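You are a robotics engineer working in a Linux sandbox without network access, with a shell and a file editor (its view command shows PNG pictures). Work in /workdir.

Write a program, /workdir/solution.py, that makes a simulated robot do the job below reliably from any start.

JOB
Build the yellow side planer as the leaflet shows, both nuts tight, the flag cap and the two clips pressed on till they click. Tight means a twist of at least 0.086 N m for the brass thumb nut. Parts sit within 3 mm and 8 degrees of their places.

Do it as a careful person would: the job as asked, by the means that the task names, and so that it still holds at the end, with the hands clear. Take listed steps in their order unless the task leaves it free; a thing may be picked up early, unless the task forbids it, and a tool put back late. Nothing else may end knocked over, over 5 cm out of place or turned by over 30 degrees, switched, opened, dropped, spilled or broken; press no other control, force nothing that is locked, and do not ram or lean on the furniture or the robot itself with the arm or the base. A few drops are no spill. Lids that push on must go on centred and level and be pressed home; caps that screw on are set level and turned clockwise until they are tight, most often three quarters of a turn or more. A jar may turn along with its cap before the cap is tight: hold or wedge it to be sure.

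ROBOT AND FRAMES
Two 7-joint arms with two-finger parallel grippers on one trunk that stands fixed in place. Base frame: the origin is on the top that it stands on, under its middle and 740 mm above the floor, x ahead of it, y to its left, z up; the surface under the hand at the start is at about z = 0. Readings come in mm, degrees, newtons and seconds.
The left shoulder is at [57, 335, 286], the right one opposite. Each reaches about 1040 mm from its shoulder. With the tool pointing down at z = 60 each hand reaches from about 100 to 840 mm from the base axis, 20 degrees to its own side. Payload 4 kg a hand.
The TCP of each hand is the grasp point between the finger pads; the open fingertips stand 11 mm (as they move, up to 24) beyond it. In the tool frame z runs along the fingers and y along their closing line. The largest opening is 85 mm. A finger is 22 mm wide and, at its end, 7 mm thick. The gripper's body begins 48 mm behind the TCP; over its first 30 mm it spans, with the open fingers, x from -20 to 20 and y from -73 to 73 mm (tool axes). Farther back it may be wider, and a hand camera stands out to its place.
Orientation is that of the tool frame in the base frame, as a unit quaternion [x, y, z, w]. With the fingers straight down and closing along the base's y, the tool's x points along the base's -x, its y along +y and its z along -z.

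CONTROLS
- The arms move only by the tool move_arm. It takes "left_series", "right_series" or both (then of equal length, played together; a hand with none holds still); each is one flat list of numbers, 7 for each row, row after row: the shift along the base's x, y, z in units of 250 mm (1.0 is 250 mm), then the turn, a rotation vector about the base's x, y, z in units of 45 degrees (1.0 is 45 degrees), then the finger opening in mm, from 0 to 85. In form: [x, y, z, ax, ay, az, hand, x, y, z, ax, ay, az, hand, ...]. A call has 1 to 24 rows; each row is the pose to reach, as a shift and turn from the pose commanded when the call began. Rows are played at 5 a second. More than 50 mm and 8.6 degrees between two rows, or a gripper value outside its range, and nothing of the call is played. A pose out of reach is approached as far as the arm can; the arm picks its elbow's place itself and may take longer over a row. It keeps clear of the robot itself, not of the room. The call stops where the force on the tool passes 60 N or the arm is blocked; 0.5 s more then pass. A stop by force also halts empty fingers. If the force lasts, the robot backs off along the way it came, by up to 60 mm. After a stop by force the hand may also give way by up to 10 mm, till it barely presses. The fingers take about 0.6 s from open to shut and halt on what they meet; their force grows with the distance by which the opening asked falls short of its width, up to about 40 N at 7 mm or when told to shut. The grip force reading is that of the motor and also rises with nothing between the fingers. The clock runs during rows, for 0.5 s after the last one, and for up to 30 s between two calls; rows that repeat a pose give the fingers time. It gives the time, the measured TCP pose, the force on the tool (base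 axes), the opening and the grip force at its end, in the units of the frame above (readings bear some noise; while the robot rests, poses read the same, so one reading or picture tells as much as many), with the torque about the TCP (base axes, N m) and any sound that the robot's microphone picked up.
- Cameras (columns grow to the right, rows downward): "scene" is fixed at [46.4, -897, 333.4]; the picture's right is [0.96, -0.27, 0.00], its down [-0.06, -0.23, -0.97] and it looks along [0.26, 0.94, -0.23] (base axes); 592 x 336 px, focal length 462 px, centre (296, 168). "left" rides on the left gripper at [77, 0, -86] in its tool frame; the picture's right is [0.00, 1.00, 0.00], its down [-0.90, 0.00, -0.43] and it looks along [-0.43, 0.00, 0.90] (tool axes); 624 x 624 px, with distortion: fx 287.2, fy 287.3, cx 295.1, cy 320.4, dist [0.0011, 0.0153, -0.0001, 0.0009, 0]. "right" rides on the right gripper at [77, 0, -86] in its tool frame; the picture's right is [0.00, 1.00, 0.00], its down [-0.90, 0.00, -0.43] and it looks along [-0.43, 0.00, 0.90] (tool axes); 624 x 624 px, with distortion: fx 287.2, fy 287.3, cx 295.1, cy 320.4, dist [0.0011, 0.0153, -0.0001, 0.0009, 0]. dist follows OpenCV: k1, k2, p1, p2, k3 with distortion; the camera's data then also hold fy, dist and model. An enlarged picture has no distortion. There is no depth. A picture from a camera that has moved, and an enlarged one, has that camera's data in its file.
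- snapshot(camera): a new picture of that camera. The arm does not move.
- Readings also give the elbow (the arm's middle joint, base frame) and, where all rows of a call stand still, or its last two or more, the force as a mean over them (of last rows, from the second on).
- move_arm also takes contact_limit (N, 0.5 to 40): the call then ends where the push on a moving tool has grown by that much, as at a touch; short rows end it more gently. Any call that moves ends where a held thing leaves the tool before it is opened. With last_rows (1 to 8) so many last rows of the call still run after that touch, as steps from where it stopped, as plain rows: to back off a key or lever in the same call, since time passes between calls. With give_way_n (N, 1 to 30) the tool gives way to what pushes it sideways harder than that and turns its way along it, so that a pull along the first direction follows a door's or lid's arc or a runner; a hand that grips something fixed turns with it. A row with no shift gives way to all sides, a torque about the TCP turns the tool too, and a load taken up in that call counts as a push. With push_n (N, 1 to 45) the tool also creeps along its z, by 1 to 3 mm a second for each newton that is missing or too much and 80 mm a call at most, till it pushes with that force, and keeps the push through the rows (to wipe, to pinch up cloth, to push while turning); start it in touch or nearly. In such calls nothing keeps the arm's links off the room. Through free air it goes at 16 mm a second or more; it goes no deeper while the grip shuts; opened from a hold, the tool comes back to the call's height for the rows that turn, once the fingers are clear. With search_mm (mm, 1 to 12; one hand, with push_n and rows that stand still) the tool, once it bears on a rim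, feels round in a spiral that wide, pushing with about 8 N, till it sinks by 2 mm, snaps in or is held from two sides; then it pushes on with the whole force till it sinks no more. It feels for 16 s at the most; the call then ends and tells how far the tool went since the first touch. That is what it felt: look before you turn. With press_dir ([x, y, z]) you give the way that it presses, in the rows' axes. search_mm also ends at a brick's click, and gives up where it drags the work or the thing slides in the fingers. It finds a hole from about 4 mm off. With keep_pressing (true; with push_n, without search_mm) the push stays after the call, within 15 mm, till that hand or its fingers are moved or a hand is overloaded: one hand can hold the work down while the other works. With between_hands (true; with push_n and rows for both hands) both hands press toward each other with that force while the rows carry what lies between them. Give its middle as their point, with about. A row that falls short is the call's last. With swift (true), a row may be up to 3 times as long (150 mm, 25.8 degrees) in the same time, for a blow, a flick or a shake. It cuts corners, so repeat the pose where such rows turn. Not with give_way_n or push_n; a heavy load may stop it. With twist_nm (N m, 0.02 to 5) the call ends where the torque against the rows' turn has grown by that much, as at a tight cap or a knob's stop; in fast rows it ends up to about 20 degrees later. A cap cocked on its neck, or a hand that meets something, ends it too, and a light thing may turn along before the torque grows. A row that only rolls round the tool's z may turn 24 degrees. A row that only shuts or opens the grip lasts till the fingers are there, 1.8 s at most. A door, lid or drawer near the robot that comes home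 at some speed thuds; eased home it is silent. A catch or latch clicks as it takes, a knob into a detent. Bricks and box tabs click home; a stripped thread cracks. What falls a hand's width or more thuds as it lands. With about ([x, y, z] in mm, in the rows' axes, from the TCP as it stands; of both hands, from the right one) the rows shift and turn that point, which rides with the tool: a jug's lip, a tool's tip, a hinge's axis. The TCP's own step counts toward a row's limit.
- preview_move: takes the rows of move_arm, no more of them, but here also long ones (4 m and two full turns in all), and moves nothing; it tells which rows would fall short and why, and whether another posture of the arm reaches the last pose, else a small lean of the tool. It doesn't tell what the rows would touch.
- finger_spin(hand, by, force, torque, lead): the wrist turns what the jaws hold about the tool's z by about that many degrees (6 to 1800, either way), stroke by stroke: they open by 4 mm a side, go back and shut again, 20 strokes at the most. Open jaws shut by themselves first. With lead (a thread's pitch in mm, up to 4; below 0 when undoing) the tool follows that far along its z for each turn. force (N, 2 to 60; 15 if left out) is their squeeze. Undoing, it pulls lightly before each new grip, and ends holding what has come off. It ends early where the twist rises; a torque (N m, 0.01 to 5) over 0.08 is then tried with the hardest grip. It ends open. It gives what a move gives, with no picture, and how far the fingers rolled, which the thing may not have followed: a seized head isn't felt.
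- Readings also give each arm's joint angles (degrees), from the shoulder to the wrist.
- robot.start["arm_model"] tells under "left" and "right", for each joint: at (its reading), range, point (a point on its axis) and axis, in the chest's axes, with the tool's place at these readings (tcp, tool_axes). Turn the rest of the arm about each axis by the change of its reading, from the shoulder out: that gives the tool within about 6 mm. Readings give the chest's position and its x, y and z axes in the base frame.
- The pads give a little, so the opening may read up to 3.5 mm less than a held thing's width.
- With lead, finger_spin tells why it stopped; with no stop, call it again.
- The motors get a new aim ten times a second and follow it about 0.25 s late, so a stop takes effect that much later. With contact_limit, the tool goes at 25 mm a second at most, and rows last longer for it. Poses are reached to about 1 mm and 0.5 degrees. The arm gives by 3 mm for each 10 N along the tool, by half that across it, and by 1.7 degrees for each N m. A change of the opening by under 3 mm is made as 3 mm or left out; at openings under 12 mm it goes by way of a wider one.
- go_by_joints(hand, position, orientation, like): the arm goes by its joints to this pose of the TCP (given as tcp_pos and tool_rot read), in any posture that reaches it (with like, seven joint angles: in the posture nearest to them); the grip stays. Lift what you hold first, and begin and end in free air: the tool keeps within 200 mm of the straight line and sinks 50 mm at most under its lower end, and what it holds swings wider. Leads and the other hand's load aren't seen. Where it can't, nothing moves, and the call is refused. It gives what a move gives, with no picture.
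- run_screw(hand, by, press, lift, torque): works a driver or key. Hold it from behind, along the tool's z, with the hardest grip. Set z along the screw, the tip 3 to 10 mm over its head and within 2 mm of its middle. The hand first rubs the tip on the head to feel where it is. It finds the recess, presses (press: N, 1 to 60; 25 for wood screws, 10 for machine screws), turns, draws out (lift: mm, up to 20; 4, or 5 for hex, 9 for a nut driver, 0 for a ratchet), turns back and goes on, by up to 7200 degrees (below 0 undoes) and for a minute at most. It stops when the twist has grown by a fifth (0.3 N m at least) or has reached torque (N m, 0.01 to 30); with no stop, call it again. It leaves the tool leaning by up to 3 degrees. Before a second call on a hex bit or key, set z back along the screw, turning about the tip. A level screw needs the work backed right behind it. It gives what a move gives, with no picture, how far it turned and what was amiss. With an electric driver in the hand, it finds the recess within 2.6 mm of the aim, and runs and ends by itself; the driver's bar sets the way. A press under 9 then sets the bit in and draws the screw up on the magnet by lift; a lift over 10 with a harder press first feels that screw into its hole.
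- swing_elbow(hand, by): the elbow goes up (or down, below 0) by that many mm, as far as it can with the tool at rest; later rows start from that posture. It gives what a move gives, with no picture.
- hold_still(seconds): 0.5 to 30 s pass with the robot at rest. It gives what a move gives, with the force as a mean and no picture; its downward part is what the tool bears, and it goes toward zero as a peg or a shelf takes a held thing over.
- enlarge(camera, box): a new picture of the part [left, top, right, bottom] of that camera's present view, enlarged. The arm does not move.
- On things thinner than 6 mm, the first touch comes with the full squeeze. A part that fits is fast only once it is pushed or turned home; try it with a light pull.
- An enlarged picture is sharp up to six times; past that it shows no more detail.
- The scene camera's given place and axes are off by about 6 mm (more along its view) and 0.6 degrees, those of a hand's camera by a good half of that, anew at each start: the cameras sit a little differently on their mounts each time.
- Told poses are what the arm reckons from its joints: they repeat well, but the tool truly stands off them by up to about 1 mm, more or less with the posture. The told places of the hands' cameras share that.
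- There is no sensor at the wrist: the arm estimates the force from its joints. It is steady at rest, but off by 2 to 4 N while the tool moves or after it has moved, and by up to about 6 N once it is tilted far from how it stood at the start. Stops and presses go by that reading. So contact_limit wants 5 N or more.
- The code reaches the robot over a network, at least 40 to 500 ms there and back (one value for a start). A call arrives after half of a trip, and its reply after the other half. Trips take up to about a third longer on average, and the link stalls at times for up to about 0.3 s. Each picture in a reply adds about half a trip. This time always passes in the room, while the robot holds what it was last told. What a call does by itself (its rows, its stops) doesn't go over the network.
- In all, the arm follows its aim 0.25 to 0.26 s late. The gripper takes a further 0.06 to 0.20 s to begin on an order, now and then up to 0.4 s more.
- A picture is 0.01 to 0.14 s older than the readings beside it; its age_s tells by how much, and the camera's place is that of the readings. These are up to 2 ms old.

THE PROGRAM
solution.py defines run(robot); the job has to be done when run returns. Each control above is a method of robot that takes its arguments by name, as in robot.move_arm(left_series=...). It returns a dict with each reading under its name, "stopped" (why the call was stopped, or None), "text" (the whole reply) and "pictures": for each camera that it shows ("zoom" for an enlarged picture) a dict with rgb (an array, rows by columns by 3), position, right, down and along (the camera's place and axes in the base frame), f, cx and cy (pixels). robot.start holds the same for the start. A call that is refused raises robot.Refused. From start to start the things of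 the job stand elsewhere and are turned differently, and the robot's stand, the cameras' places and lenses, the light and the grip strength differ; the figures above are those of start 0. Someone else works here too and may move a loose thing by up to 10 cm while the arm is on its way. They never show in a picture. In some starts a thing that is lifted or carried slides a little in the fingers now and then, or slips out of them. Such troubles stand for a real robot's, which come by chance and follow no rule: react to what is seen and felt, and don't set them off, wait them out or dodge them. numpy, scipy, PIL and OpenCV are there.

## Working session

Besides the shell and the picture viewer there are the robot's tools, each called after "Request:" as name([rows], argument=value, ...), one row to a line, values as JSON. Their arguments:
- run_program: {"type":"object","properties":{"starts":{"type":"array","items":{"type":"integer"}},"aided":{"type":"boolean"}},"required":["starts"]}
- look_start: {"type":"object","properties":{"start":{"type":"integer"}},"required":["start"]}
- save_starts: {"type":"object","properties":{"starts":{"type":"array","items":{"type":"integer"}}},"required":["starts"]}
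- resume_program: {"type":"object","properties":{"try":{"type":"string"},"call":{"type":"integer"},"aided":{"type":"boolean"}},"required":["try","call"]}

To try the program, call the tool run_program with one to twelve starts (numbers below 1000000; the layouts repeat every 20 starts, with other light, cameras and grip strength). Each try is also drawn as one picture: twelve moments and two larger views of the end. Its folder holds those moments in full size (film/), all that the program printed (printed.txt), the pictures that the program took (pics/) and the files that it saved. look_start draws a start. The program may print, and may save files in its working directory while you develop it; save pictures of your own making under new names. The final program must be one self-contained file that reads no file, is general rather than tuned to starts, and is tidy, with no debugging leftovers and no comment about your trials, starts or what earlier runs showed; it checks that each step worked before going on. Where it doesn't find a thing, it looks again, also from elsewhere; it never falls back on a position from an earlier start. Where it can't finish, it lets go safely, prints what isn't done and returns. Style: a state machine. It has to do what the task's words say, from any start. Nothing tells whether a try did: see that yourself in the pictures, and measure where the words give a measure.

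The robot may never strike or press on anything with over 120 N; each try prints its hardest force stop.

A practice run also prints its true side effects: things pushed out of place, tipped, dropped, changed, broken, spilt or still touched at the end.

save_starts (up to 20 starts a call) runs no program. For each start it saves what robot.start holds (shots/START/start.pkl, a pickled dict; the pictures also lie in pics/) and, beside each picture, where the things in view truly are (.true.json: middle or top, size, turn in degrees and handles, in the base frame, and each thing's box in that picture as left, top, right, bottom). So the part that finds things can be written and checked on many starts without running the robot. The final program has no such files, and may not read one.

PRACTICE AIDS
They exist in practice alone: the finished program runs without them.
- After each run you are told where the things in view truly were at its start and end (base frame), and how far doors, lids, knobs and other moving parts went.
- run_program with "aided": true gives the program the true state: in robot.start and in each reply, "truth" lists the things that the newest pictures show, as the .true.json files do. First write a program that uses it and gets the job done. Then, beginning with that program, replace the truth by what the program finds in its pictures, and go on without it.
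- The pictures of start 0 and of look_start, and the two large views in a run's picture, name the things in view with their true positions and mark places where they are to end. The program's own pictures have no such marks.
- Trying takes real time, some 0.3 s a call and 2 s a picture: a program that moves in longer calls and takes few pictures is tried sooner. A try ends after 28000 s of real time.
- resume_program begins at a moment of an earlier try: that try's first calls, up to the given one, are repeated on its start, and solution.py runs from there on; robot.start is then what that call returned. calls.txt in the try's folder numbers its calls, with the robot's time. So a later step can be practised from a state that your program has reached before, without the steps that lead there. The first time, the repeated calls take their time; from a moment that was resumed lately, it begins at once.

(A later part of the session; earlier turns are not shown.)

```bash
cd /workdir && cat src/b_parts.py src/f_world.py
```

```text
# ---------------------------------------------------------------- the parts (each with z = 0 at its underside)

OUTLINE = [(-45, -125), (-45, 95), (45, 125), (45, -125)]
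HALF_THICKNESS = 13.0                       # of the hull and of the cover
STUDS = [(13, 30), (13, -108)]              # bow, stern
SLUG_HOLES = [(-31, y) for y in (-90, -40, 10, 60)]
POCKETS = [(-95, 20), (40, 90)]             # their ends along y; both span x from -12 to 38
POCKET_DEPTH = 10.0
PIVOT = (8, -20)
PLATE_THICKNESS = 4.7
BOARD_TOP = 18.0


def flat(points, z):
    return [(x, y, z) for x, y in points]


def rectangle(xs, ys):
    return [(xs[0], ys[0]), (xs[1], ys[0]), (xs[1], ys[1]), (xs[0], ys[1])]


def slab():
    return Solid(flat(OUTLINE, 0) + flat(OUTLINE, HALF_THICKNESS), outlined=False)


def hull_shape():
    top = HALF_THICKNESS
    studs = [lathe([(2.5, top), (2.5, top + 27.8), (1.45, top + 28.8)], x, y, 12, False) for x, y in STUDS]
    pockets = [mark(flat(rectangle((-12, 38), ends), top), trim=1.5) for ends in POCKETS]
    return Shape([slab()] + studs, [mark(flat(OUTLINE, top), trim=6)] + pockets)


def cover_shape():
    top = HALF_THICKNESS
    solids = [slab(), box((-35, -25), (-55, 35), (top - 3, top + 14), 1.5, False),
              lathe([(3, top), (3, top + 17.2), (2.2, top + 18)], *PIVOT, 16, False)]
    solids += [lathe([(2, top), (2, top + 4.5)], 13, y, 12, False) for y in (50, -90)]
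    solids += [box((35, 43), (PIVOT[1] + 2.5 * s, PIVOT[1] + 5.5 * s), (top - 1, top + 8), 0, False) for s in (-1, 1)]
    arrow = mark(flat([(-35.4, 79.9), (-24.8, 79.9), (-30.1, 90.9)], top), spacing=1.2, trim=0.6)
    return Shape(solids, [mark(flat(OUTLINE, top), trim=6), arrow] + [round_mark(x, y, top, 2.9) for x, y in STUDS])


def footed(shape, z):
    """The hull's or the cover's shape with the hull's lower edges, which show wherever a side does."""
    corners = np.array(flat(OUTLINE, z), float)
    feet = [mark([a, b], unit(np.cross(EZ, unit(b - a)) + 0.2 * EZ), 3.0, False, 6) for a, b in zip(corners, np.roll(corners, -1, axis=0))]
    return Shape(shape.solids, [shape.marks] + feet)


def bracket_shape(post, height):
    """A plate with its stud hole at the origin, and a post with a peg on top at y = post."""
    return Shape([box((-9, 9), (-10, post + 9), (0, PLATE_THICKNESS), 0.5),
                  box((-6, 6), (post - 6, post + 6), (1, height), 1.55),
                  lathe([(3, height - 1), (3, height + 8), (1.8, height + 9.2)], 0, post, 16)],
                 [round_mark(0, 0, PLATE_THICKNESS, 2.9), round_mark(0, post - 18, PLATE_THICKNESS, 2.35)])


def foam_shape(length):
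    return Shape([box((-24.4, 24.4), (0.15 - length / 2, length / 2 - 0.15), (0, 18), 1.6)])


def slug_shape():
    return Shape([lathe([(6.7, 0), (7.45, 1.5), (7.45, 16.5), (6.7, 18)])],
                 [round_mark(0, 0, 18, 6.7), round_mark(0, 0, 0, 6.7, -EZ)])


def nut_shape():
    return Shape([lathe([(8.5, 0), (9.0, 0.6), (9.0, 10.3), (6.9, 12.5)])], [round_mark(0, 0, 0, 3.2, -EZ)])


def cap_shape():
    return Shape([lathe([(6.7, 0), (7.0, 0.3), (7.0, 7.9), (5.5, 10.7), (3.5, 11.5), (1.5, 12.0)])],
                 [round_mark(0, 0, 10.7, 5.5), round_mark(0, 0, 0, 3.2, -EZ)])


def flag_shape():
    return Shape([lathe([(8, 0), (8, 7.6), (7.25, 8.4)]), box((5, 115), (-1.95, 1.95), (0.6, 4.5), 0.7),
                  box((80, 115), (-45, 0), (1.4, 3.4), 0.3)], [round_mark(0, 0, 8.4, 4), round_mark(0, 0, 0, 4, -EZ)])


def clip_shape():
    jaws = [(x * 6.35, y * half, z) for x in (-1, 1) for y in (-1, 1) for half, z in ((6.8, 11.5), (6.8, 24.2), (3.1, 41.2))]
    return Shape([lathe([(7.0, 0), (7.95, 0.9), (7.95, 11.2)]), Solid(jaws, 0.5)],
                 [np.c_[ring(0, 0, 0, 1.5, 10)[:, [2, 0, 1]] + (7.3 * s, 0, 20.9),
                        np.cross(EX, ring(0, 0, 0, 1, 10)[:, [2, 0, 1]]), np.tile(s * EX, (10, 1))] for s in (-1, 1)])


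# ---------------------------------------------------------------- the hand (in the tool's frame)

def fingertip(opening):
    """How far the fingertips stand beyond the TCP."""
    return float(np.sqrt(57.15 ** 2 - (opening / 2 - 5.2) ** 2) - 33.0)


def pad(opening, side):
    tip, a = fingertip(opening), np.radians(np.linspace(0, 90, 7))
    profile = [(s * (5.9 + 5.1 * np.cos(t)), tip - 5.1 + 5.1 * np.sin(t)) for s in (-1, 1) for t in a]
    profile += [(-11, tip - 37.5), (11, tip - 37.5)]
    return Solid([(x, side * (opening / 2 + y), z) for x, z in profile for y in (0, 6.5)])


@functools.lru_cache(None)
def hand_shape(opening):
    """The pads first, then the fingers' backs, their links and the gripper's body."""
    tip, half = fingertip(opening), opening / 2
    solids = [pad(opening, s) for s in (-1, 1)]
    solids += [box((-7.5, 7.5), (s * (half + 6), s * (half + 14)), (tip - 40, tip - 5.5), 0, False) for s in (-1, 1)]
    for s in (-1, 1):
        knuckle = [(half + 1, tip - 37), (half + 17, tip - 36), (half + 33, tip - 45), (half + 33, tip - 54), (half + 1, tip - 50)]
        outer = [(half + 22, tip - 50), (half + 33, tip - 46), (70, -68), (70, -92), (30, -96)]
        inner = [(half + 2, tip - 42), (half + 14, tip - 42), (20, -80), (6, -80)]
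        for outline, depth in ((knuckle, 14), (outer, 14), (inner, 19.5)):
            solids.append(Solid([(x, s * y, z) for x in (-depth, depth) for y, z in outline], outlined=False))
    solids += [box((-20, 20), (-22, 22), (-100, -50), 0, False), lathe([(30, -72), (39, -95), (45, -170)], count=12, outlined=False),
               box((-55, -29), (-18, 18), (-122, -80), 0, False)]
    return Shape(solids)


CAMERA_HOUSINGS = [box((40, 102), (-17, 17), (-118, -80)), box((35, 77), (-47, 47), (-167, -138))]


@functools.lru_cache(None)
def hand_probes(opening):
    """Points on the hand, and the room that each of them needs."""
    solids = hand_shape(opening).solids + CAMERA_HOUSINGS
    grades = [(2.5, 0.8)] * 2 + [(3.0, 1.0)] * 2 + [(5.0, 3.0)] * 7 + [(14.0, 8.0)] * 4
    skins = [solid.skin(spacing) for solid, (spacing, _) in zip(solids, grades)]
    return np.vstack(skins), np.concatenate([np.full(len(skin), room) for skin, (_, room) in zip(skins, grades)])


# ---------------------------------------------------------------- what stands where

class Pillar(Solid):
    """A solid with all that lies under it: a hand that is clear of it can come straight down."""

    def __init__(self, corners, rounding=0.0):
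        corners = np.asarray(corners, float)
        super().__init__(np.vstack([corners, corners * (1, 1, 0) - 60 * EZ]), rounding)
        self.low, self.high = self.corners.min(axis=0) - rounding, self.corners.max(axis=0) + rounding


class Thing:
    def __init__(self, kind, T):
        self.kind = kind
        self.pose = T
        self.pillars = [Pillar(apply(T, solid.corners), solid.rounding) for solid in kind.shape.solids]

    @property
    def middle(self):
        return apply(self.pose, self.kind.shape.middle)

    @property
    def skin(self):
        return apply(self.pose, self.kind.shape.skin())


ROOMY = 4.0     # more spare room than this is not worth having


def spare_room(pillars, points, needs):
    """By how much the tightest of the points has more room than it needs."""
    reach = np.max(needs) + ROOMY
    low, high = points.min(axis=0) - reach, points.max(axis=0) + reach
    spare = min(ROOMY, float((points[:, 2] - needs).min()))
    for pillar in pillars:
        if (pillar.low < high).all() and (pillar.high > low).all():
            near = np.flatnonzero(points[:, 2] < pillar.high[2] + reach)
            near = near[((points[near] > pillar.low - reach) & (points[near] < pillar.high + reach)).all(axis=1)]
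            if len(near):
                spare = min(spare, float((pillar.gap(points[near]) - needs[near]).min()))
    return spare


def hand_room(pillars, tool, opening):
    points, needs = hand_probes(round(opening))
    return spare_room(pillars, apply(tool, points), needs)


BOARD = Shape([box((-120, 180), (-380, 380), (-BOARD_TOP, 0))])         # in the hull's frame, as are the next two
BLOCKS = Shape([box((-58, -46), (-20, 20), (-1, 9)), box((46, 58), (-20, 20), (-1, 9)), box((-20, 20), (-139, -127), (-1, 9)),
                box((-4, 4), (110, 118), (-1, 9)), box((55, 75), (-216, -186), (-1, 8)), box((59, 73), (-309, -301), (-1, 8))])
LEAFLET = Shape([Solid([(x, y, z - BOARD_TOP) for x, z in ((192, 0), (390, 272), (420, 272)) for y in (-270, 260)])])


class World:
    """The board, the hull in its jig, the parts that are on it, and the loose ones."""

    def __init__(self):
        self.board = self.hull = None
        self.bench = []
        self.clutter = []           # pillars for what is no part of the job
        self.loose = []
        self.seats = {}             # for each step that is done, its part's pose in the hull's frame
        self.built = {}

    def set_board(self, hull):
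        """Lays out the board, the jig and the leaflet around the hull's first pose."""
        self.board = hull
        self.bench = [Pillar(apply(hull, solid.corners)) for solid in BOARD.solids + BLOCKS.solids + LEAFLET.solids]
        self.set_hull(hull)

    def set_hull(self, T):
        self.hull = Thing(HULL, T)
        self.built = {step: Thing(step.kind, T @ seat) for step, seat in self.seats.items()}

    def build_in(self, step, T):
        self.seats[step] = inv(self.hull.pose) @ T
        self.built[step] = Thing(step.kind, T)

    def take_out(self, step):
        del self.seats[step], self.built[step]

    @property
    def todo(self):
        return [step for step in STEPS if step not in self.seats]

    def seat(self, step, near=None):
        """Where the step's part is to end; of the turns in which it looks the same, the one nearest to a pose."""
        seats = [self.hull.pose @ step.seat @ turn(EZ, 360 * k / step.kind.symmetry) for k in range(step.kind.symmetry)]
        return seats[0] if near is None else max(seats, key=lambda T: T[:3, 0] @ near[:3, 0])

    def is_on(self, step, thing):
        """Whether a loose thing has found the step's seat, fastened or not."""
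        seat = self.seat(step, thing.pose)
        gap = step_between(seat, thing.pose)
        return bool(thing.kind is step.kind and np.hypot(*gap[:2]) < 3 and np.linalg.norm(gap[3:]) < 9
                    and -3 < thing.kind.height(thing.pose, seat) < step.leeway)

    @contextlib.contextmanager
    def supposing(self, thing, moved):
        """The world as it would be with a loose thing moved."""
        loose = self.loose
        self.loose = [moved if t is thing else t for t in loose]
        try:
            yield
        finally:
            self.loose = loose

    def things(self, without=None):
        return [thing for thing in [self.hull, *self.built.values(), *self.loose] if thing not in (without, None)]

    def screens(self, without=None):
        """The things as they hide others, lowered a little so that they leave what stands on them in view."""
        return [(thing.kind.shape, raised(thing.pose, -1.2)) for thing in self.things(without)]

    def pillars(self, without=None):
        return self.bench + self.clutter + [p for thing in self.things(without) for p in thing.pillars]


class Relief:
    """The heights of all that a part can lie on, in cells of a millimetre, with some play at each edge."""

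    CORNER = np.array([0, -700])
    SIZE = np.array([750, 1400])

    def __init__(self, world=None, without=None):
        heights = np.full(self.SIZE[::-1], 0 if world else BOARD_TOP, np.float32)
        tops = []
        if world:
            bearers = world.bench[:-1] + [p for t in world.things(without) for p in t.pillars]
            tops = [(p.high[2], p.high[2], p.corners) for p in bearers]
            hollows = [flat(rectangle((-12, 38), ends), 0) for ends in POCKETS] + [ring(x, y, 0, 9) for x, y in SLUG_HOLES]
            rim, floor = world.hull.pillars[0].high[2] + 0.1, world.hull.pose[2, 3] + POCKET_FLOOR
            tops += [(rim, floor, apply(world.hull.pose, hollow)) for hollow in hollows]
        for _, height, corners in sorted(tops, key=lambda top: top[0]):
            outline = cv2.convexHull(np.round((corners[:, :2] - self.CORNER) * 8).astype(np.int32))
            cv2.fillConvexPoly(heights, outline, float(height), shift=3)
        play = cv2.getStructuringElement(cv2.MORPH_ELLIPSE, (5, 5))
        self.low, self.high = cv2.erode(heights, play), cv2.dilate(heights, play)

    def under(self, points, level):
        """The heights under the points; close to an edge, whichever is nearest to the level."""
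        cells = np.clip(np.round(points[..., :2] - self.CORNER).astype(int), 0, self.SIZE - 1)
        return np.clip(level, self.low[cells[..., 1], cells[..., 0]], self.high[cells[..., 1], cells[..., 0]])

    def levels(self, point, radius):
        """The heights that take up some room around a point."""
        around = np.vstack([ring(*point, radius * share) for share in (0.1, 0.4, 0.7, 1.0)])
        heights, counts = np.unique(np.round(self.under(around, 0.0)), return_counts=True)
        return heights[np.argsort(-counts)[:3]]

    def settle(self, kind, T, level):
        """The pose in which a part comes to rest if it sinks and tips, its weight staying over the same spot."""
        centre = apply(T, kind.balance)
        skin = apply(T, kind.shape.skin(max(2.5, kind.shape.size / 40))) - centre
        rot = np.eye(3)
        for step in (8, 8, 8, 8, 4, 4, 2, 1, 0.5):
            tries = np.array([rot] + [rotation(axis) @ rot for axis in ring(0, 0, 0, step, 8)])
            points = skin @ tries.transpose(0, 2, 1)
            heights = (self.under(points + centre, level) - points[..., 2]).max(axis=1)
            best = np.argmin(heights + 0.012 * step * (np.arange(9) > 0))
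            rot = tries[best]
        return pose(rot, np.r_[centre[:2], heights[best]]) @ shift(*-centre) @ T
```

```bash
cd /workdir && cat src/g_plan.py
```

```text
# ---------------------------------------------------------------- planning a pick and its place

LOOK_HEIGHT = 110.0         # how far the arm has to be free to rise over a grip
TRAVEL_HEIGHT = 215.0       # of an empty hand
LIFT = 25.0                 # how far a part is lifted before it is looked at
HOVER = 15.0                # how far above its first touch a part arrives
STROKE = 30.0               # how far the hand rolls to either side as it turns a nut
WALLS = (730.0, 570.0)      # x and y that the arms stay short of
BONE = 48.0                 # the arms' radius
MAST = np.r_[[(0, 0, 25, 58), (35, 0, 100, 45), (-35, 0, 100, 50)], np.linspace((-5, 0, 120, 32), (-190, 0, 760, 32), 17)]
COLUMN = np.array([(0, 0, z, 49) for z in range(0, 201, 25)] + [(0, 0, 245, 60), (0, 0, 285, 66)], float)


@dataclass(eq=False)
class Goal:
    """Where a part is to be set."""
    pose: np.ndarray
    step: Step = None           # None for a stopover
    cost: float = 0.0

    @property
    def engages(self):
        return self.step.kind.engages if self.step else 0.0

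    @property
    def stroke(self):
        return STROKE if self.step and self.step.way == "screw" else 0.0

    def suits(self, grip):
        """Whether a part in that grip can be set here, for all that the tool's lean tells."""
        place = self.pose @ grip.tool
        centred = not self.stroke or np.hypot(*grip.tool[:2, 3]) < 2
        return centred and lean(place) <= (self.step.kind.steepest if self.step else 55) and abs(place[2, 1]) < 0.05


@dataclass(eq=False)
class Plan:
    arm: Arm
    thing: Thing
    grip: Grip
    goal: Goal
    opening: float              # of the fingers as they come down
    joints: np.ndarray          # at the grip
    cost: float


def lean(tool):
    return float(np.degrees(np.arccos(np.clip(-tool[2, 2], -1, 1))))


def parked(arm):
    """Joint angles that keep an arm high and out of the other one's way."""
    return arm.chain.signs * (20 if arm.chain.shoulder[1] > 0 else -50, -8, 0, 75, 0, 100, 0)


class Planner:
    """Finds grips and ways. With slack it keeps smaller margins: a part never sits in the fingers quite as planned."""

    def __init__(self, world, arms, slack=0):
        self.world = world
        self.arms = arms
        self.slack = slack
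        columns = [COLUMN + np.r_[arm.chain.shoulder[:2], 0, 0] for arm in arms]
        self.balls = {}             # for each arm, the rest of the robot
        for arm, other in (arms, arms[::-1]):
            bones = other.chain.bones(parked(other))
            hand = apply(other.chain.forward(parked(other))[0], [(0, 0, -110), (0, 0, -30)])
            self.balls[arm] = np.vstack([MAST, *columns, np.c_[bones, np.full(len(bones), BONE)], np.c_[hand, (105, 80)]])

    def leeway(self, arm, joints):
        """By how much the arm and its hand keep farther from the robot and the walls than they have to."""
        bones, balls = arm.chain.bones(joints), self.balls[arm]
        hand = apply(arm.chain.forward(joints)[0], hand_probes(40)[0][::12])
        with_upper_arm = np.r_[balls, np.c_[bones[:5], np.full(5, BONE)]]
        return min((cdist(bones[3:], balls[:, :3]) - balls[:, 3]).min() - BONE - 10,
                   (cdist(hand, with_upper_arm[:, :3]) - with_upper_arm[:, 3]).min() - 10,
                   (WALLS - bones[:, :2]).min() - BONE, (WALLS - hand[:, :2]).min())

    def fits(self, arm, joints, pillars):
        """Whether the arm keeps clear of the robot and the room."""
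        bones, give = arm.chain.bones(joints)[3:], 6 * self.slack
        return self.leeway(arm, joints) > -give and spare_room(pillars, bones, np.full(len(bones), BONE + 10 - give)) >= 0

    def postures(self, arm, tool, pillars):
        """The joints, the easiest first, with which the arm reaches a pose and fits there."""
        for _, rough in arm.chain.postures(tool):
            joints = arm.chain.follow(rough, tool, 4)
            if arm.chain.strain(joints) < np.inf and self.fits(arm, joints, pillars):
                yield joints

    def glide(self, arm, joints, poses, pillars):
        """The joints after rows through the poses, or None if the arm would not get through."""
        for k, goal in enumerate(poses):
            before, joints = joints, arm.chain.follow(joints, goal)
            if np.abs(joints - before).max() > 22 + 4 * self.slack or arm.chain.spare(joints).min() < 3.5 - 2 * self.slack:
                return None
            if (len(poses) - 1 - k) % 2 == 0 and not self.fits(arm, joints, pillars):
                return None
        return joints

    def above(self, arm, joints, tool):
        """The pose and joints to which the arm can rise straight up, to the height at which it travels."""
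        pillars = self.world.pillars()
        for higher in line(tool, raised(tool, TRAVEL_HEIGHT - tool[2, 3]), 20, 5) if tool[2, 3] < TRAVEL_HEIGHT - 5 else ():
            next_joints = self.glide(arm, joints, [higher], pillars)
            if next_joints is None:
                break
            tool, joints = higher, next_joints
        return tool, joints

    def passable(self, arm, joints, end):
        """Whether an arm with an empty hand can go straight from some joint angles to others."""
        pillars = self.world.pillars()
        return all(self.fits(arm, between, pillars) and hand_room(pillars, raised(arm.chain.forward(between)[0], -15), 60) >= 0
                   for between in np.linspace(joints, end, int(np.abs(end - joints).max() / 6) + 3)[1:-1])

    def route(self, arm, joints, start, goal, pillars, load):
        """A low way up from the start, across, and down to the goal: its poses and the last joints, or None."""
        points = np.vstack([hand_probes(30)[0][::5], load])
        needs = np.full(len(points), 12.0)
        for height in max(start[2, 3], goal[2, 3]) + np.arange(0, 180, 20):
            first, last = (raised(T, height - T[2, 3]) for T in (start, goal))
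            if min(spare_room(pillars, apply(T, points), needs) for T in (first, last)) < 0:
                continue
            up = line(start, first, 25, 5)
            lifted = self.glide(arm, joints, up, pillars)
            if lifted is None:
                return None
            ends = sorted(arm.chain.postures(last), key=lambda entry: entry[0] + np.linalg.norm(entry[1] - lifted) / 60)
            ways = [self.sweep(arm.chain, lifted, end, first, last) for _, end in ends[:2]] + [line(first, last, 25, 5)]
            too_low = False
            for across in ways:
                if any(spare_room(pillars, apply(T, points), needs) < 0 for T in across):
                    too_low = True
                    continue
                rest = across + line(last, goal, 25, 5)
                arrived = self.glide(arm, lifted, rest, pillars)
                if arrived is not None:
                    return up + rest, arrived
            if not too_low:
                return None
        return None

    @staticmethod
    def sweep(chain, joints, end, first, last):
        """Level poses from first to last, near the way that the joints would take the tool."""
        count = int(np.abs(end - joints).max() / 3) + 1
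        poses = [chain.forward(joints + (end - joints) * k / count)[0] for k in range(count + 1)]
        slips = step_between(poses[0], first), step_between(poses[-1], last)
        kept = [first]
        for k, T in enumerate(poses[1:], 1):
            T = nudged(T, slips[0] * (1 - k / count) + slips[1] * k / count)
            T[2, 3] = last[2, 3]
            if k == count or np.linalg.norm(step_between(kept[-1], T) / (25, 25, 25, 5, 5, 5)) > 0.55:
                kept += line(kept[-1], T, 30, 6)
        return kept[1:]

    def pick_cost(self, thing, grip):
        """What speaks against taking the thing so, and the opening to come down with."""
        tool = thing.pose @ grip.taking
        others = self.world.pillars(without=thing)
        shut = hand_room(others, tool, grip.width)
        best = (np.inf, 0.0)
        for gap in (6.0, 4.0, 9.0, 2.5, 12.0) if shut >= 0 else ():
            opening = grip.width + 2 * gap
            spare = min(shut + 2, hand_room(others, tool, opening) + 1, hand_room(thing.pillars, tool, opening) + 1.5)
            if spare >= 2:
                best = min(best, (max(0.0, 4.5 - spare) * 0.3 + abs(gap - 6) * 0.05, opening))
            if best[0] < 0.2:
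                break
        return best

    def place_cost(self, thing, grip, goal):
        """What speaks against setting the thing down so, and how far above the goal it has to be let go."""
        others = self.world.pillars(without=thing)
        for early in np.arange(0, (thing.kind.drops if goal.step else 5) + 0.5):
            tool = raised(goal.pose @ grip.tool, early)
            spare = min(hand_room(others, tool @ turn(EZ, roll), grip.width + gap)
                        for gap in (0, 8) for roll in np.arange(-goal.stroke, goal.stroke + 1, 15))
            if spare >= 0:
                return 0.2 * early + 0.1 * max(0.0, 2 - spare), early
        return (2.0, early) if spare >= -0.8 * self.slack else (np.inf, 0.0)

    def carriage(self, arm, joints, start, thing, grip, goal):
        """The poses that carry a held thing from the start to over its goal, or None if it could not be set there."""
        place, pillars = goal.pose @ grip.tool, self.world.pillars(without=thing)
        hover = raised(place, goal.engages + HOVER)
        way = self.route(arm, joints, start, hover, pillars, apply(inv(grip.tool), thing.kind.shape.skin(6.0)))
        end = way and self.glide(arm, way[1], line(hover, place, 25, 5), pillars)
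        return way[0] if end is not None and abs(end[6]) + goal.stroke < 168 + 4 * self.slack else None

    def seats(self, step):
        return [Goal(self.world.seat(step) @ turn(EZ, 360 * k / step.kind.symmetry), step) for k in range(step.kind.symmetry)]

    def free_spots(self, thing, count=3):
        """Places on the board with much room around them, for the thing to be set down and taken anew."""
        pillars = [p for p in self.world.pillars(without=thing) if p.high[2] > BOARD_TOP + 2]
        grid = apply(self.world.board, [(x, y, 3) for x in range(-75, 136, 15) for y in range(-315, 316, 15)])
        room = np.min([p.gap(grid) for p in pillars], axis=0)
        size = thing.kind.shape.size / 2
        bases = cdist(grid[:, :2], [arm.chain.shoulder[:2] for arm in self.arms]).min(axis=1)
        worth = np.minimum(room - size, 55) - np.abs(bases - 400) / 6
        spots = []
        for k in np.argsort(-worth):
            if len(spots) < count and room[k] > size + 8 and all(np.linalg.norm(grid[k] - s) > 80 for s in spots):
                spots.append(grid[k])
        return spots

    def stopovers(self, thing, rests):
        """Goals at which the thing lies on a free spot in one of those rests."""
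        shape, goals = thing.kind.shape, []
        for (rank, spot), (order, rest), yaw in itertools.product(enumerate(self.free_spots(thing)), enumerate(rests), range(0, 360, 30)):
            T = shift(*spot) @ turn(EZ, yaw) @ rest @ shift(*-shape.middle)
            goals.append(Goal(raised(T, BOARD_TOP - shape.lowest(T)), cost=0.3 * rank + 0.5 * order))
        return goals

    def goals_for(self, plan, grip):
        """The goals to try for a thing that is held so: the planned one, like ones, then any stopover."""
        thing, planned = plan.thing, plan.goal
        like = self.seats(planned.step) if planned.step else []
        like.sort(key=lambda goal: -goal.pose[:3, 0] @ planned.pose[:3, 0])
        aside = self.stopovers(thing, thing.kind.rests) + [Goal(thing.pose)]
        aside.sort(key=lambda goal: goal.cost + np.linalg.norm(step_between(planned.pose, goal.pose)[3:]) / 30)
        for goal in [planned] + like[1:] + aside:
            if lean(goal.pose @ grip.tool) < 68 and self.place_cost(thing, grip, goal)[0] < np.inf:
                yield goal

    def choose(self, things, step, barred):
        """The plan for one of some like things. One that has fallen on the hull goes first."""
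        hull = self.world.hull.pillars[0]
        fallen = [thing for thing in things if hull.gap(thing.middle[None] * (1, 1, 0))[0] < 0]
        for group in (fallen, things):
            direct = [Search(self, thing, self.seats(step), barred).run() for thing in group] if len(group) > 1 else []
            plan = min(filter(None, direct), key=lambda plan: plan.cost, default=None)
            plan = plan or next(filter(None, (self.plan(thing, step, barred) for thing in group)), None)
            if plan:
                return plan
        return None

    def plan(self, thing, step, barred):
        """How to take the thing to its seat or else, in that order of choice, to where it can be taken on from, or be turned further."""
        seats, rests = self.seats(step), thing.kind.rests

        @functools.cache
        def leads_on(goal):
            moved = Thing(thing.kind, goal.pose)
            with self.world.supposing(thing, moved):
                return Search(self, moved, seats, dearest=6.0).run() is not None

        direct = Search(self, thing, seats, barred).run()
        if direct and direct.cost < 4:
            return direct
        onward = self.stopovers(thing, [rest for rest in rests if thing.kind.symmetry != ROUND or rest is UPRIGHT])
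        further = self.stopovers(thing, [rest for rest in rests if rest[2, 2] > thing.pose[2, 2] - 0.5])
        searches = [Search(self, thing, onward, barred, accepts=leads_on), Search(self, thing, onward, barred, True, leads_on),
                    Search(self, thing, [goal for goal in further if goal.pose[2, 2] > thing.pose[2, 2] + 0.5], barred),
                    Search(self, thing, further, barred, True)]
        return direct or next(filter(None, map(Search.run, searches)), None)


class Search:
    """Finds the cheapest way to take a thing and set it at one of some goals. The dear checks come last.

    `barred` lists arms with tool poses at which a pick has failed.
    """

    def __init__(self, planner, thing, goals, barred=(), cramped=False, accepts=lambda goal: True, dearest=14.0):
        self.planner, self.thing, self.goals, self.barred = planner, thing, goals, barred
        self.cramped, self.accepts, self.dearest = cramped, accepts, dearest
        self.pillars = planner.world.pillars(without=thing)
        self.queue, self.order = [], itertools.count()
        self.known, self.failures = {}, collections.Counter()

    def push(self, cost, stage, *arguments):
        if cost < self.dearest:
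            heapq.heappush(self.queue, (cost, next(self.order), stage, arguments))

    def recall(self, what, tool, find):
        key = what, np.round(tool[:3] * (50, 50, 50, 2)).astype(int).tobytes()
            self.known[key] = find()

    def strain(self, arm, tool):
        return self.recall(arm, tool, lambda: min([entry[0] for entry in arm.chain.postures(tool)], default=np.inf))

    def run(self):
        for grip in self.thing.kind.grips(self.thing.pose, self.cramped) if self.goals else ():
            pick = self.thing.pose @ grip.taking
            if any(goal.suits(grip) for goal in self.goals[::1 if len(self.goals) < 30 else 12]):
                for arm in self.planner.arms:
                    self.push(grip.cost + (lean(pick) / 35) ** 2 + 4 * abs(pick[2, 1]), self.reach_pick, arm, grip, pick)
        while self.queue and self.failures.total() < 200:
            cost, _, stage, arguments = heapq.heappop(self.queue)
            plan = stage(cost, *arguments)
            if plan:
                return plan
        return None

    def reach_pick(self, cost, arm, grip, pick):
        if not any(arm is other and np.linalg.norm(step_between(pick, T)) < 12 for other, T in self.barred):
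            far = max(0.0, np.linalg.norm(pick[:2, 3] - arm.chain.shoulder[:2]) - 480) / 200
            self.push(cost + self.strain(arm, pick) + far, self.clear_pick, arm, grip, pick)

    def clear_pick(self, cost, arm, grip, pick):
        extra, opening = self.recall("pick", pick, lambda: self.planner.pick_cost(self.thing, grip))
        self.push(cost + extra, self.stand_at_pick, arm, grip, pick, opening)

    def stand_at_pick(self, cost, arm, grip, pick, opening):
        up = line(pick, raised(pick, LOOK_HEIGHT), 25, 5)
        ways = ((joints, self.planner.glide(arm, joints, up, self.pillars)) for joints in self.planner.postures(arm, pick, self.pillars))
        for rank, (joints, risen) in enumerate(itertools.islice((way for way in ways if way[1] is not None), 2)):
            tight = max(0.0, 20 - min(self.planner.leeway(arm, joints), self.planner.leeway(arm, risen))) / 8
            for goal in self.goals:
                if goal.suits(grip):
                    turned = np.linalg.norm(step_between(self.thing.pose, goal.pose)[3:])
                    extra = 0.5 * rank + tight + goal.cost + (lean(goal.pose @ grip.tool) / 50) ** 2 + turned / 400
                    self.push(cost + extra, self.clear_place, Plan(arm, self.thing, grip, goal, opening, joints, cost))

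    def clear_place(self, cost, plan):
        place = plan.goal.pose @ plan.grip.tool
        if self.strain(plan.arm, place) < np.inf:
            extra = self.recall("place", place, lambda: self.planner.place_cost(self.thing, plan.grip, plan.goal)[0])
            self.push(cost + self.strain(plan.arm, place) + extra, self.confirm, plan)

    def confirm(self, cost, plan):
        arm, grip, goal = plan.arm, plan.grip, plan.goal
        marks = (arm, grip), (arm, goal, round(yaw_of(goal.pose @ grip.tool @ UPSIDE_DOWN) / 30))
        if max(self.failures[mark] for mark in marks) >= 3 or not self.accepts(goal):
            return None
        pick = self.thing.pose @ grip.taking
        joints = arm.chain.follow(plan.joints, raised(pick, LIFT), 3)
        if self.planner.carriage(arm, joints, raised(pick, LIFT), self.thing, grip, goal) is None:
            self.failures.update(marks)
            return None
        plan.cost = cost
        return plan
```

```bash
cd /workdir && cat src/h_see.py src/i_eyes.py
```

```text
# ---------------------------------------------------------------- recognising parts

def covered(view, screens, grown):
    image = np.zeros(view.size[::-1], bool)
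    for shape, T in screens:
        image |= view.mask(shape, T, grown)
    return image


def blanks(view, colour):
    """The view's screens, less the hull and the cover where a part of that colour would show as it lies on them."""
    return [(shape, T) for shape, T in view.screens if colour == HULL.colour or shape not in (HULL.shape, COVER.shape)]


def look_alikes(kind):
    return [other for other in PARTS if HUES[other.colour] == HUES[kind.colour]]


@dataclass(eq=False)
class Sighting:
    thing: Thing
    support: float      # by the edges
    fill: float         # the share of its silhouette that has its hue
    seen: float         # the share of its upper half that nothing hides
    worth: float        # against rivals for the same patch

    @property
    def sure(self):
        return self.support > 0.5 and self.fill > 0.3 and self.seen > 0.6 and self.worth > 1.25

    @property
    def firm(self):
        return self.sure and self.support > 0.6 and self.worth > 1.65


class Patch:
    """What a view shows in one hue, within reach (mm) of a point."""

    SPILL = 0.25        # what a silhouette loses for a pixel of another hue

    def __init__(self, view, kinds, near, reach):
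        self.view, self.kinds, self.near, self.reach = view, kinds, near, reach
        self.size = max(kind.painted.size for kind in kinds)
        self.coarse = view.shrunk(view.pixel_size(near) / min(self.size / 45, min(k.painted.size for k in kinds) / 18))
        self.gain = self.coarse.likeness(kinds[0].colour) - self.SPILL
        self.gain[covered(self.coarse, blanks(view, kinds[0].colour), 0.5)] = 0.0

    def laid(self, kind, T, level):
        """The pose with that turn in which the part lies on the level and shows at the patch's point."""
        T = raised(T, level - kind.shape.lowest(T))
        middle = apply(T, kind.painted.middle)
        return shift(*self.view.at_height(self.view.project(self.near)[0], middle[2]) - middle) @ T

    def align(self, kind, T):
        """How much of the hue the part's silhouette takes in at best, and its pose, shifted level to there."""
        view, middle = self.coarse, apply(T, kind.painted.middle)
        mask = view.mask(kind.painted, T).astype(np.uint8)
        left, top, width, height = cv2.boundingRect(mask)
        if not width:
            return -np.inf, T
        gains = cv2.matchTemplate(self.gain, np.float32(mask[top:top + height, left:left + width]), cv2.TM_CCORR)
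        pixels = np.indices(gains.shape)[::-1].transpose(1, 2, 0) - (left, top) + view.project(middle)[0]
        gains[np.linalg.norm(pixels - view.project(self.near)[0], axis=2) * view.pixel_size(self.near) > self.reach] = -np.inf
        best = np.unravel_index(gains.argmax(), gains.shape)
        return float(gains[best]), shift(*view.at_height(pixels[best], middle[2]) - middle) @ T

    def ways_to_lie(self, kind, rest, relief):
        """The few poses, with their gains, in which the part in that rest fits the patch best."""
        levels = relief.levels(self.near, self.reach + self.size / 2)
        step = min(15, 750 / kind.shape.size)
        yaws = np.arange(0, 360 / kind.symmetry if abs(rest[2, 2]) > 0.5 else 360, step)
        found = []
        for _, T in unlike([self.align(kind, self.laid(kind, turn(EZ, yaw) @ rest, levels[0])) for yaw in yaws]):
            for level in levels:
                way = self.align(kind, self.laid(kind, T, level))
                for by in np.array([1.0, 0.6, 0.3]) * step:
                    rested = relief.settle(kind, way[1], level)
                    way = max((self.align(kind, nudged(rested, np.r_[0, 0, 0, EZ * by * k])) for k in (0, -1, 1)), key=lambda way: way[0])
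                found.append(way)
        return unlike(found)

    def judge(self, kind, T, scale, oddness=0.0):
        """The sighting of a part that is fitted to the view's edges from that pose."""
        askew = min(angle_between(T[2, :3], rest[2, :3]) for rest in kind.rests) > 4
        play = 1 + kind.shape.size / 25
        sigma = (2 * play, 2 * play) + ((1.5, 4, 4) if askew else (0.4, 0.5, 0.5)) + (8,)
        fit = fit_shape(kind.shape, T, self.view, sigma, play, self.view.likeness(kind.colour) if kind.painted is kind.shape else None)
        thing = Thing(kind, fit.pose)
        mask = self.coarse.mask(kind.painted, fit.pose) & (self.gain != 0)
        gain, area = self.gain[mask].sum(), max(1, mask.sum())
        shade = self.coarse.colours[kind.colour][mask].sum() / max(1.0, gain + self.SPILL * area)
        worth = fit.support + gain / scale + 0.4 * shade - oddness
        paint = apply(fit.pose, kind.painted.skin())
        seen = self.view.sees(paint[paint[:, 2] >= paint[:, 2].mean()]).mean()
        return Sighting(thing, fit.support, gain / area + self.SPILL, seen, worth)

    def recognise(self, relief, guesses=()):
        """The best sighting of a part that lies on the relief, or hangs at the pose of one of the guesses."""
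        ways = [(gain, kind, T, 0.03 * rank) for kind in self.kinds for rank, rest in enumerate(kind.rests)
                for gain, T in self.ways_to_lie(kind, rest, relief)]
        most, kind, T, _ = max(ways, key=lambda way: way[0])
        scale = (1 - self.SPILL) * max(1, self.coarse.mask(kind.painted, T).sum())
        sightings = [self.judge(guess.kind, guess.pose, scale, -0.06) for guess in guesses]
        for gain, kind, T, oddness in ways:
            if gain >= most - 0.3 * scale:
                sighting = self.judge(kind, T, scale, oddness)
                rested = Thing(kind, relief.settle(kind, sighting.thing.pose, kind.shape.lowest(sighting.thing.pose)))
                sighting.worth -= 0.015 * min(20.0, np.linalg.norm(rested.skin - sighting.thing.skin, axis=1).mean())
                sightings.append(sighting)
        return max(sightings, key=lambda sighting: sighting.worth)


def unlike(ways, count=4):
    """The best of some (gain, pose) pairs, leaving out those that are much like a better one."""
    kept = []
    for gain, T in sorted(ways, key=lambda way: -way[0]):
        steps = [step_between(T, other) for _, other in kept]
        if len(kept) < count and all(abs(step[2]) > 4 or np.linalg.norm(step[3:]) > 35 for step in steps):
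            kept.append((gain, T))
    return kept


# ---------------------------------------------------------------- getting about, and looking for things

class Crew:
    """Moves empty hands about: one arm works while the other stays out of its way."""

    def __init__(self, planner):
        self.planner = planner

    def rise(self, arm):
        top = self.planner.above(arm, arm.joints, arm.aim)[0]
        if top is not arm.aim:
            arm.move(top, step=40)

    def park(self, arm):
        joints = parked(arm)
        if np.abs(arm.joints - joints).max() > 10:
            self.rise(arm)
            arm.go_by_joints(arm.chain.forward(joints)[0], joints)

    def travel(self, arm, tool, joints):
        """Takes the hand, by way of a point high above it, to a pose with those joints."""
        for other in self.planner.arms:
            if other is not arm:
                self.park(other)
        top, joints = self.planner.above(arm, joints, tool)
        self.rise(arm)
        if not self.planner.passable(arm, arm.joints, joints):
            self.park(arm)
        arm.go_by_joints(top, joints)

    def hover(self, arm, tool):
        """Takes the open hand to a pose in free air. Tells whether the arm reaches it."""
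        joints = next(self.planner.postures(arm, tool, self.planner.world.pillars()), None)
        if joints is not None:
            self.travel(arm, tool, joints)
            if np.linalg.norm(step_between(arm.aim, tool)) > 1 or arm.opening < 85:
                arm.opening = 85.0
                arm.move(tool, tool)
        return joints is not None


def looking_down(x, y, z, yaw=0.0):
    return shift(x, y, z) @ turn(EZ, yaw) @ UPSIDE_DOWN


LOOKOUTS = [(0, looking_down(285, 150, 394)), (1, looking_down(285, -280, 394)),
            (0, looking_down(400, 330, 394)), (1, looking_down(400, -450, 394)),
            (0, looking_down(370, 0, 250)), (1, looking_down(370, -150, 250)),
            (0, looking_down(330, 60, 350, -90)), (1, looking_down(330, -190, 350, 90)),
            (0, looking_down(330, 330, 300, 90)), (1, looking_down(330, -420, 300, -90))]
WORK_AREA = Shape([box((30, 680), (-650, 540), (0, 1))])
PART_HEIGHT = 22.0
JIG_PLAY = [(0, 0, 0), (2.5, 0, 0), (-2.5, 0, 0), (0, 3, 0), (0, -3, 0), (0, 0, 1.5), (0, 0, -1.5), (0, 6, 0), (0, -6, 0)]


def blobs(view, likeness, least, most):
    """The outlines, at a part's usual height, of the patches with an area (square mm) in that range; the largest first."""
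    found = []
    for contour in cv2.findContours(np.uint8(likeness > 0.5), cv2.RETR_EXTERNAL, cv2.CHAIN_APPROX_NONE)[0]:
        outline = view.at_height(contour[:, 0], PART_HEIGHT)
        area = (cv2.contourArea(contour) + len(contour) / 2) * view.pixel_size(outline.mean(axis=0)) ** 2
        if least < area < most:
            found.append((area, outline))
    return [outline for _, outline in sorted(found, key=lambda blob: -blob[0])]


def shows(view, free, thing):
    """Whether a wide view shows the thing's hue all over its place."""
    mask = view.mask(thing.kind.painted, thing.pose)
    return mask.any() and free[mask].all() and view.likeness(thing.kind.colour)[mask].mean() > 0.6


class Eyes:
    """Finds the hull and the parts with the hands' cameras, and keeps the world up to date."""

    def __init__(self, crew):
        self.crew = crew
        self.arms, self.world = crew.planner.arms, crew.planner.world
        self.doubts = []            # things that a close look did not bear out
        trunk = [(arm.chain.shoulder[:2], 54, 330) for arm in self.arms] + [((0, 0), 85, 200)]
        self.trunk = Shape([lathe([(radius, 0), (radius, top)], *at, 12) for at, radius, top in trunk])

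    def look(self, arm, points=None, border=6.0, without=None):
        view = arm.look(points, border)
        view.screens += self.world.screens(without)
        return view

    def lookouts(self):
        """Takes the arms in turn to the lookouts; yields the arm that stands at one."""
        for side, tool in LOOKOUTS:
            if self.crew.hover(self.arms[side], tool):
                yield self.arms[side]

    def identify(self, arm, outline, kinds, relief, guesses=()):
        """The best sighting for a blob, from an enlarged picture of it."""
        near = (outline.min(axis=0) + outline.max(axis=0)) / 2
        reach = np.linalg.norm(outline - near, axis=1).max() / 2 + 6
        size = max(kind.shape.size for kind in kinds)
        view = self.look(arm, outline, 12 + max(0.0, size - 2 * reach) * (0.6 if kinds[0] is not FLAG else 1.1))
        guesses = [guess for guess in guesses if guess.kind in kinds and np.linalg.norm(guess.middle - near) < size + 20]
        return Patch(view, kinds, near, reach).recognise(relief, guesses)

    def find_hull(self):
        for arm in self.lookouts():
            view = arm.look()
            for outline in blobs(view, view.likeness(HULL.colour), 12000, 40000):
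                sighting = self.identify(arm, outline, [HULL], Relief())
                if sighting.support > 0.7 and sighting.seen > 0.9:
                    return sighting.thing.pose
        raise Setback("the hull is not to be seen")

    def calibrate(self, arm):
        """Finds where the arm's camera sits, by its own fingers and the level hull. Returns the hull's pose as this arm tells it."""
        hull = self.world.hull.pose
        tool = looking_down(*hull[:2, 3], 150)
        if not self.crew.hover(arm, tool):
            raise Setback(f"the {arm.name} arm does not reach over the hull")
        hand = hand_shape(round(arm.width, 1))
        seen = arm.look(np.vstack([self.world.hull.skin] + [apply(tool, solid.corners) for solid in hand.solids[:2]]), 10)
        mount = arm.mount
        for reach in (6.0, 1.5, 1.0):
            fingers = fit_shape(hand, np.eye(4), View(seen.picture, mount), (8, 8, 8, 0.01, 0.01, 0.5), reach)
            mount = inv(fingers.pose) @ mount
            view = View(seen.picture, seen.tool @ mount, seen.screens)
            fit = fit_shape(HULL.shape, hull, view, (8, 8, 8, 1, 1, 1), reach)
            hull = fit.pose
            if reach > 1:
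                mount = pose(seen.tool[:3, :3].T @ swing(hull[:3, 2], EZ) @ view.camera[:3, :3], mount[:3, 3])
        if min(fingers.support, fit.support) < 0.5:
            raise Setback(f"the {arm.name} camera shows its fingers or the hull too poorly")
        arm.mount = mount
        return levelled(hull)

    def survey(self):
        """Looks for all the parts that are still needed, from one lookout after another until none is missing.

        Faint sightings count only where no lookout gives a better one.
        """
        world = self.world
        remembered = [thing for thing in world.loose if not self.doubted(thing)]
        world.loose, faint = [], []
        for count, arm in enumerate(self.lookouts()):
            view = arm.look()
            view.screens += [(self.trunk, np.eye(4)), (LEAFLET, world.board)]
            free = view.mask(WORK_AREA, np.eye(4)) & ~covered(view, view.screens, 6)
            if count < 2:
                arm.wood = view.wood = np.median(view.tones[free & view.mask(BOARD, world.board)], axis=0)
                self.find_clutter(view, keep=count > 0)
                free[:, np.abs(np.arange(view.size[0]) - view.centre[0]) > 0.7 * view.f] = False
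                world.loose += [thing for thing in remembered if self.is_wanted(thing) and shows(view, free, thing)]
            for kinds in dict.fromkeys(tuple(look_alikes(kind)) for kind in PARTS):
                faint += self.sweep(arm, view, free, kinds, thorough=count >= 2)
            if count and not self.unfound():
                break
        for sighting in sorted(faint, key=lambda sighting: 0.4 * self.doubted(sighting.thing) - sighting.worth):
            if self.is_wanted(sighting.thing):
                world.loose.append(sighting.thing)

    def doubted(self, thing):
        return sum(other.kind is thing.kind and np.linalg.norm(other.middle - thing.middle) < 10 for other in self.doubts)

    def unfound(self):
        """How many parts of each kind are still needed and not known to lie anywhere."""
        world = self.world
        return collections.Counter(step.kind for step in world.todo) - collections.Counter(thing.kind for thing in world.loose)

    def is_wanted(self, thing):
        """Whether the thing is of a missing kind, and lies on the table where no known one does."""
        overlaps = [(other.kind.shape.gap(apply(inv(other.pose), thing.skin)) < 1).mean() for other in self.world.loose]
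        return thing.kind in self.unfound() and max(overlaps, default=0) < 0.3 and WORK_AREA.gap(thing.middle[None] * (1, 1, 0))[0] < 1

    def find_clutter(self, view, keep):
        """Takes what is large and teal for a heap of cloth."""
        teal = cv2.GaussianBlur(view.colours["teal"], (0, 0), 2) * ~covered(view, view.screens, 0)
        heaps = [view.at_height(view.project(outline)[0], 10) for outline in blobs(view, teal, 4000, 150000)]
        self.world.clutter = (self.world.clutter if keep else []) + [
            Pillar(np.vstack([heap[::8] + 25 * EZ, (heap[::8] + heap.mean(axis=0)) / 2 + 120 * EZ])) for heap in heaps]

    def sweep(self, arm, view, free, kinds, thorough):
        """Adds to the world what lies in the blobs of one hue that nothing known explains. Returns the faint sightings."""
        world, colour, faint, passed = self.world, kinds[0].colour, [], []
        sizes = [kind.painted.size for kind in kinds]
        guesses = [Thing(step.kind, raised(world.seat(step), by)) for step in world.todo
                   if step.kind is world.todo[0].kind for by in (0, step.kind.engages / 2)]
        see_through = colour != "yellow" and (thorough or colour != "brass")        # shade on yellow looks like brass
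        while len(passed) < 6 and any(kind in self.unfound() for kind in kinds):
            known = [(t.kind.shape, t.pose) for t in world.things() if not (see_through and t.kind.colour == "yellow")]
            likeness = view.likeness(colour) * (free & ~covered(view, known, 2.5))
            fresh = [outline for outline in blobs(view, likeness, 0.1 * min(sizes) ** 2, 2.5 * max(sizes) ** 2)
                     if all(np.linalg.norm(outline.mean(axis=0) - point) > 6 for point in passed)]
            if not fresh:
                break
            sighting = self.identify(arm, fresh[0], kinds, Relief(world), guesses)
            if sighting.firm and not self.doubted(sighting.thing) and self.is_wanted(sighting.thing):
                world.loose.append(sighting.thing)
            else:
                passed.append(fresh[0].mean(axis=0))
                faint += [sighting] if sighting.sure else []
        return faint

    def confirm(self, arm, thing):
        """The loose thing as a close look shows it, or None."""
        view = self.look(arm, thing.skin, 18, without=thing)
        patch = Patch(view, [thing.kind], apply(thing.pose, thing.kind.painted.middle), 10)
        sighting = patch.recognise(Relief(self.world, without=thing), [thing])
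        return sighting.thing if sighting.sure or min(sighting.support, sighting.seen) > 0.8 else None

    def in_hand(self, arm, kind, held):
        """The fit of a held part in the tool's frame. It may have slid down the pads, or swung between them."""
        shape = kind.shape.squashed(held[1, :3], arm.width) if kind.soft else kind.shape
        view = self.look(arm, apply(arm.tool @ held, shape.skin()), 9)
        hanging = view.tool @ pose(swing(EZ, view.tool[2, :3] * (-1, 0, -1)))
        view, start = view.within(hanging), inv(hanging) @ view.tool @ held
        fit = fit_shape(shape, start, view, (0.6, 0.4, 0.6, 0.7, 1.5, 0.7), 1.5)
        if fit.support < 0.8 or np.linalg.norm(step_between(start, fit.pose) / (1, 1, 1, 3, 3, 3)) > 1.2:
            pinch, by = apply(view.tool, (0, 0, fingertip(arm.width) - 5)), min(12.0, 500 / shape.size)
            starts = [shift(*pinch + (0, 0, down)) @ turn(EY, by * k) @ shift(*-pinch) @ start
                      for down in (0, 5) for k in (0, -1, 1, -2, 2, -3, 3)]
            fits = [fit] + [fit_shape(shape, T, view, (1.5, 0.5, 5, 1.5, 10, 1.5), 3.5) for T in starts]
            moved = [np.linalg.norm(apply(f.pose, shape.skin()) - apply(start, shape.skin()), axis=1).mean() for f in fits]
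            fit = fits[np.argmax([f.support - 0.025 * min(by, 4.0) for f, by in zip(fits, moved)])]
        return Fit(inv(view.tool) @ fit.pose, fit.support, fit.count)

    def base(self, arm, screens=()):
        """The hull's pose as this arm tells it from where it stands, by the cover once that is on."""
        world = self.world
        thing = next((thing for thing in world.built.values() if thing.kind is COVER), world.hull)
        view = arm.look(thing.skin)
        view.screens += [(t.kind.shape, t.pose) for t in world.things(thing) if t is not world.hull] + [(BLOCKS, world.board), *screens]
        fits = []
        for x, y, yaw in JIG_PLAY:
            fits.append(fit_shape(IN_JIG[thing.kind], nudged(thing.pose, np.r_[x, y, 0, 0, 0, yaw]), view, (2.5, 2.5, 1.5, 0.3, 0.3, 1), 2.5))
            if fits[0].support > 0.93:
                break
        fit = max(fits, key=lambda fit: fit.support + 0.02 * (fit is fits[0]))
        if fit.support < 0.6 or fit.count < 50:
            raise Setback("the hull is not seen where it was")
        T = fit.pose @ inv(thing.pose) @ world.hull.pose
        world.set_hull(levelled(raised(T, BOARD_TOP - T[2, 3])))
        return T

    def at_seat(self, arm, kind, seat, without=None):
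        """Whether a part is seen on its seat."""
        view = self.look(arm, apply(seat, kind.shape.skin()), 12, without)
        fit = fit_shape(kind.shape, seat, view, (0.7, 0.7, 3, 2, 2, 2), 2.5)
        gap = step_between(seat, fit.pose)
        return fit.support > 0.65 and max(*np.abs(gap[:3]), kind.height(fit.pose, seat)) < 3.5 and np.linalg.norm(gap[3:]) < 9
```

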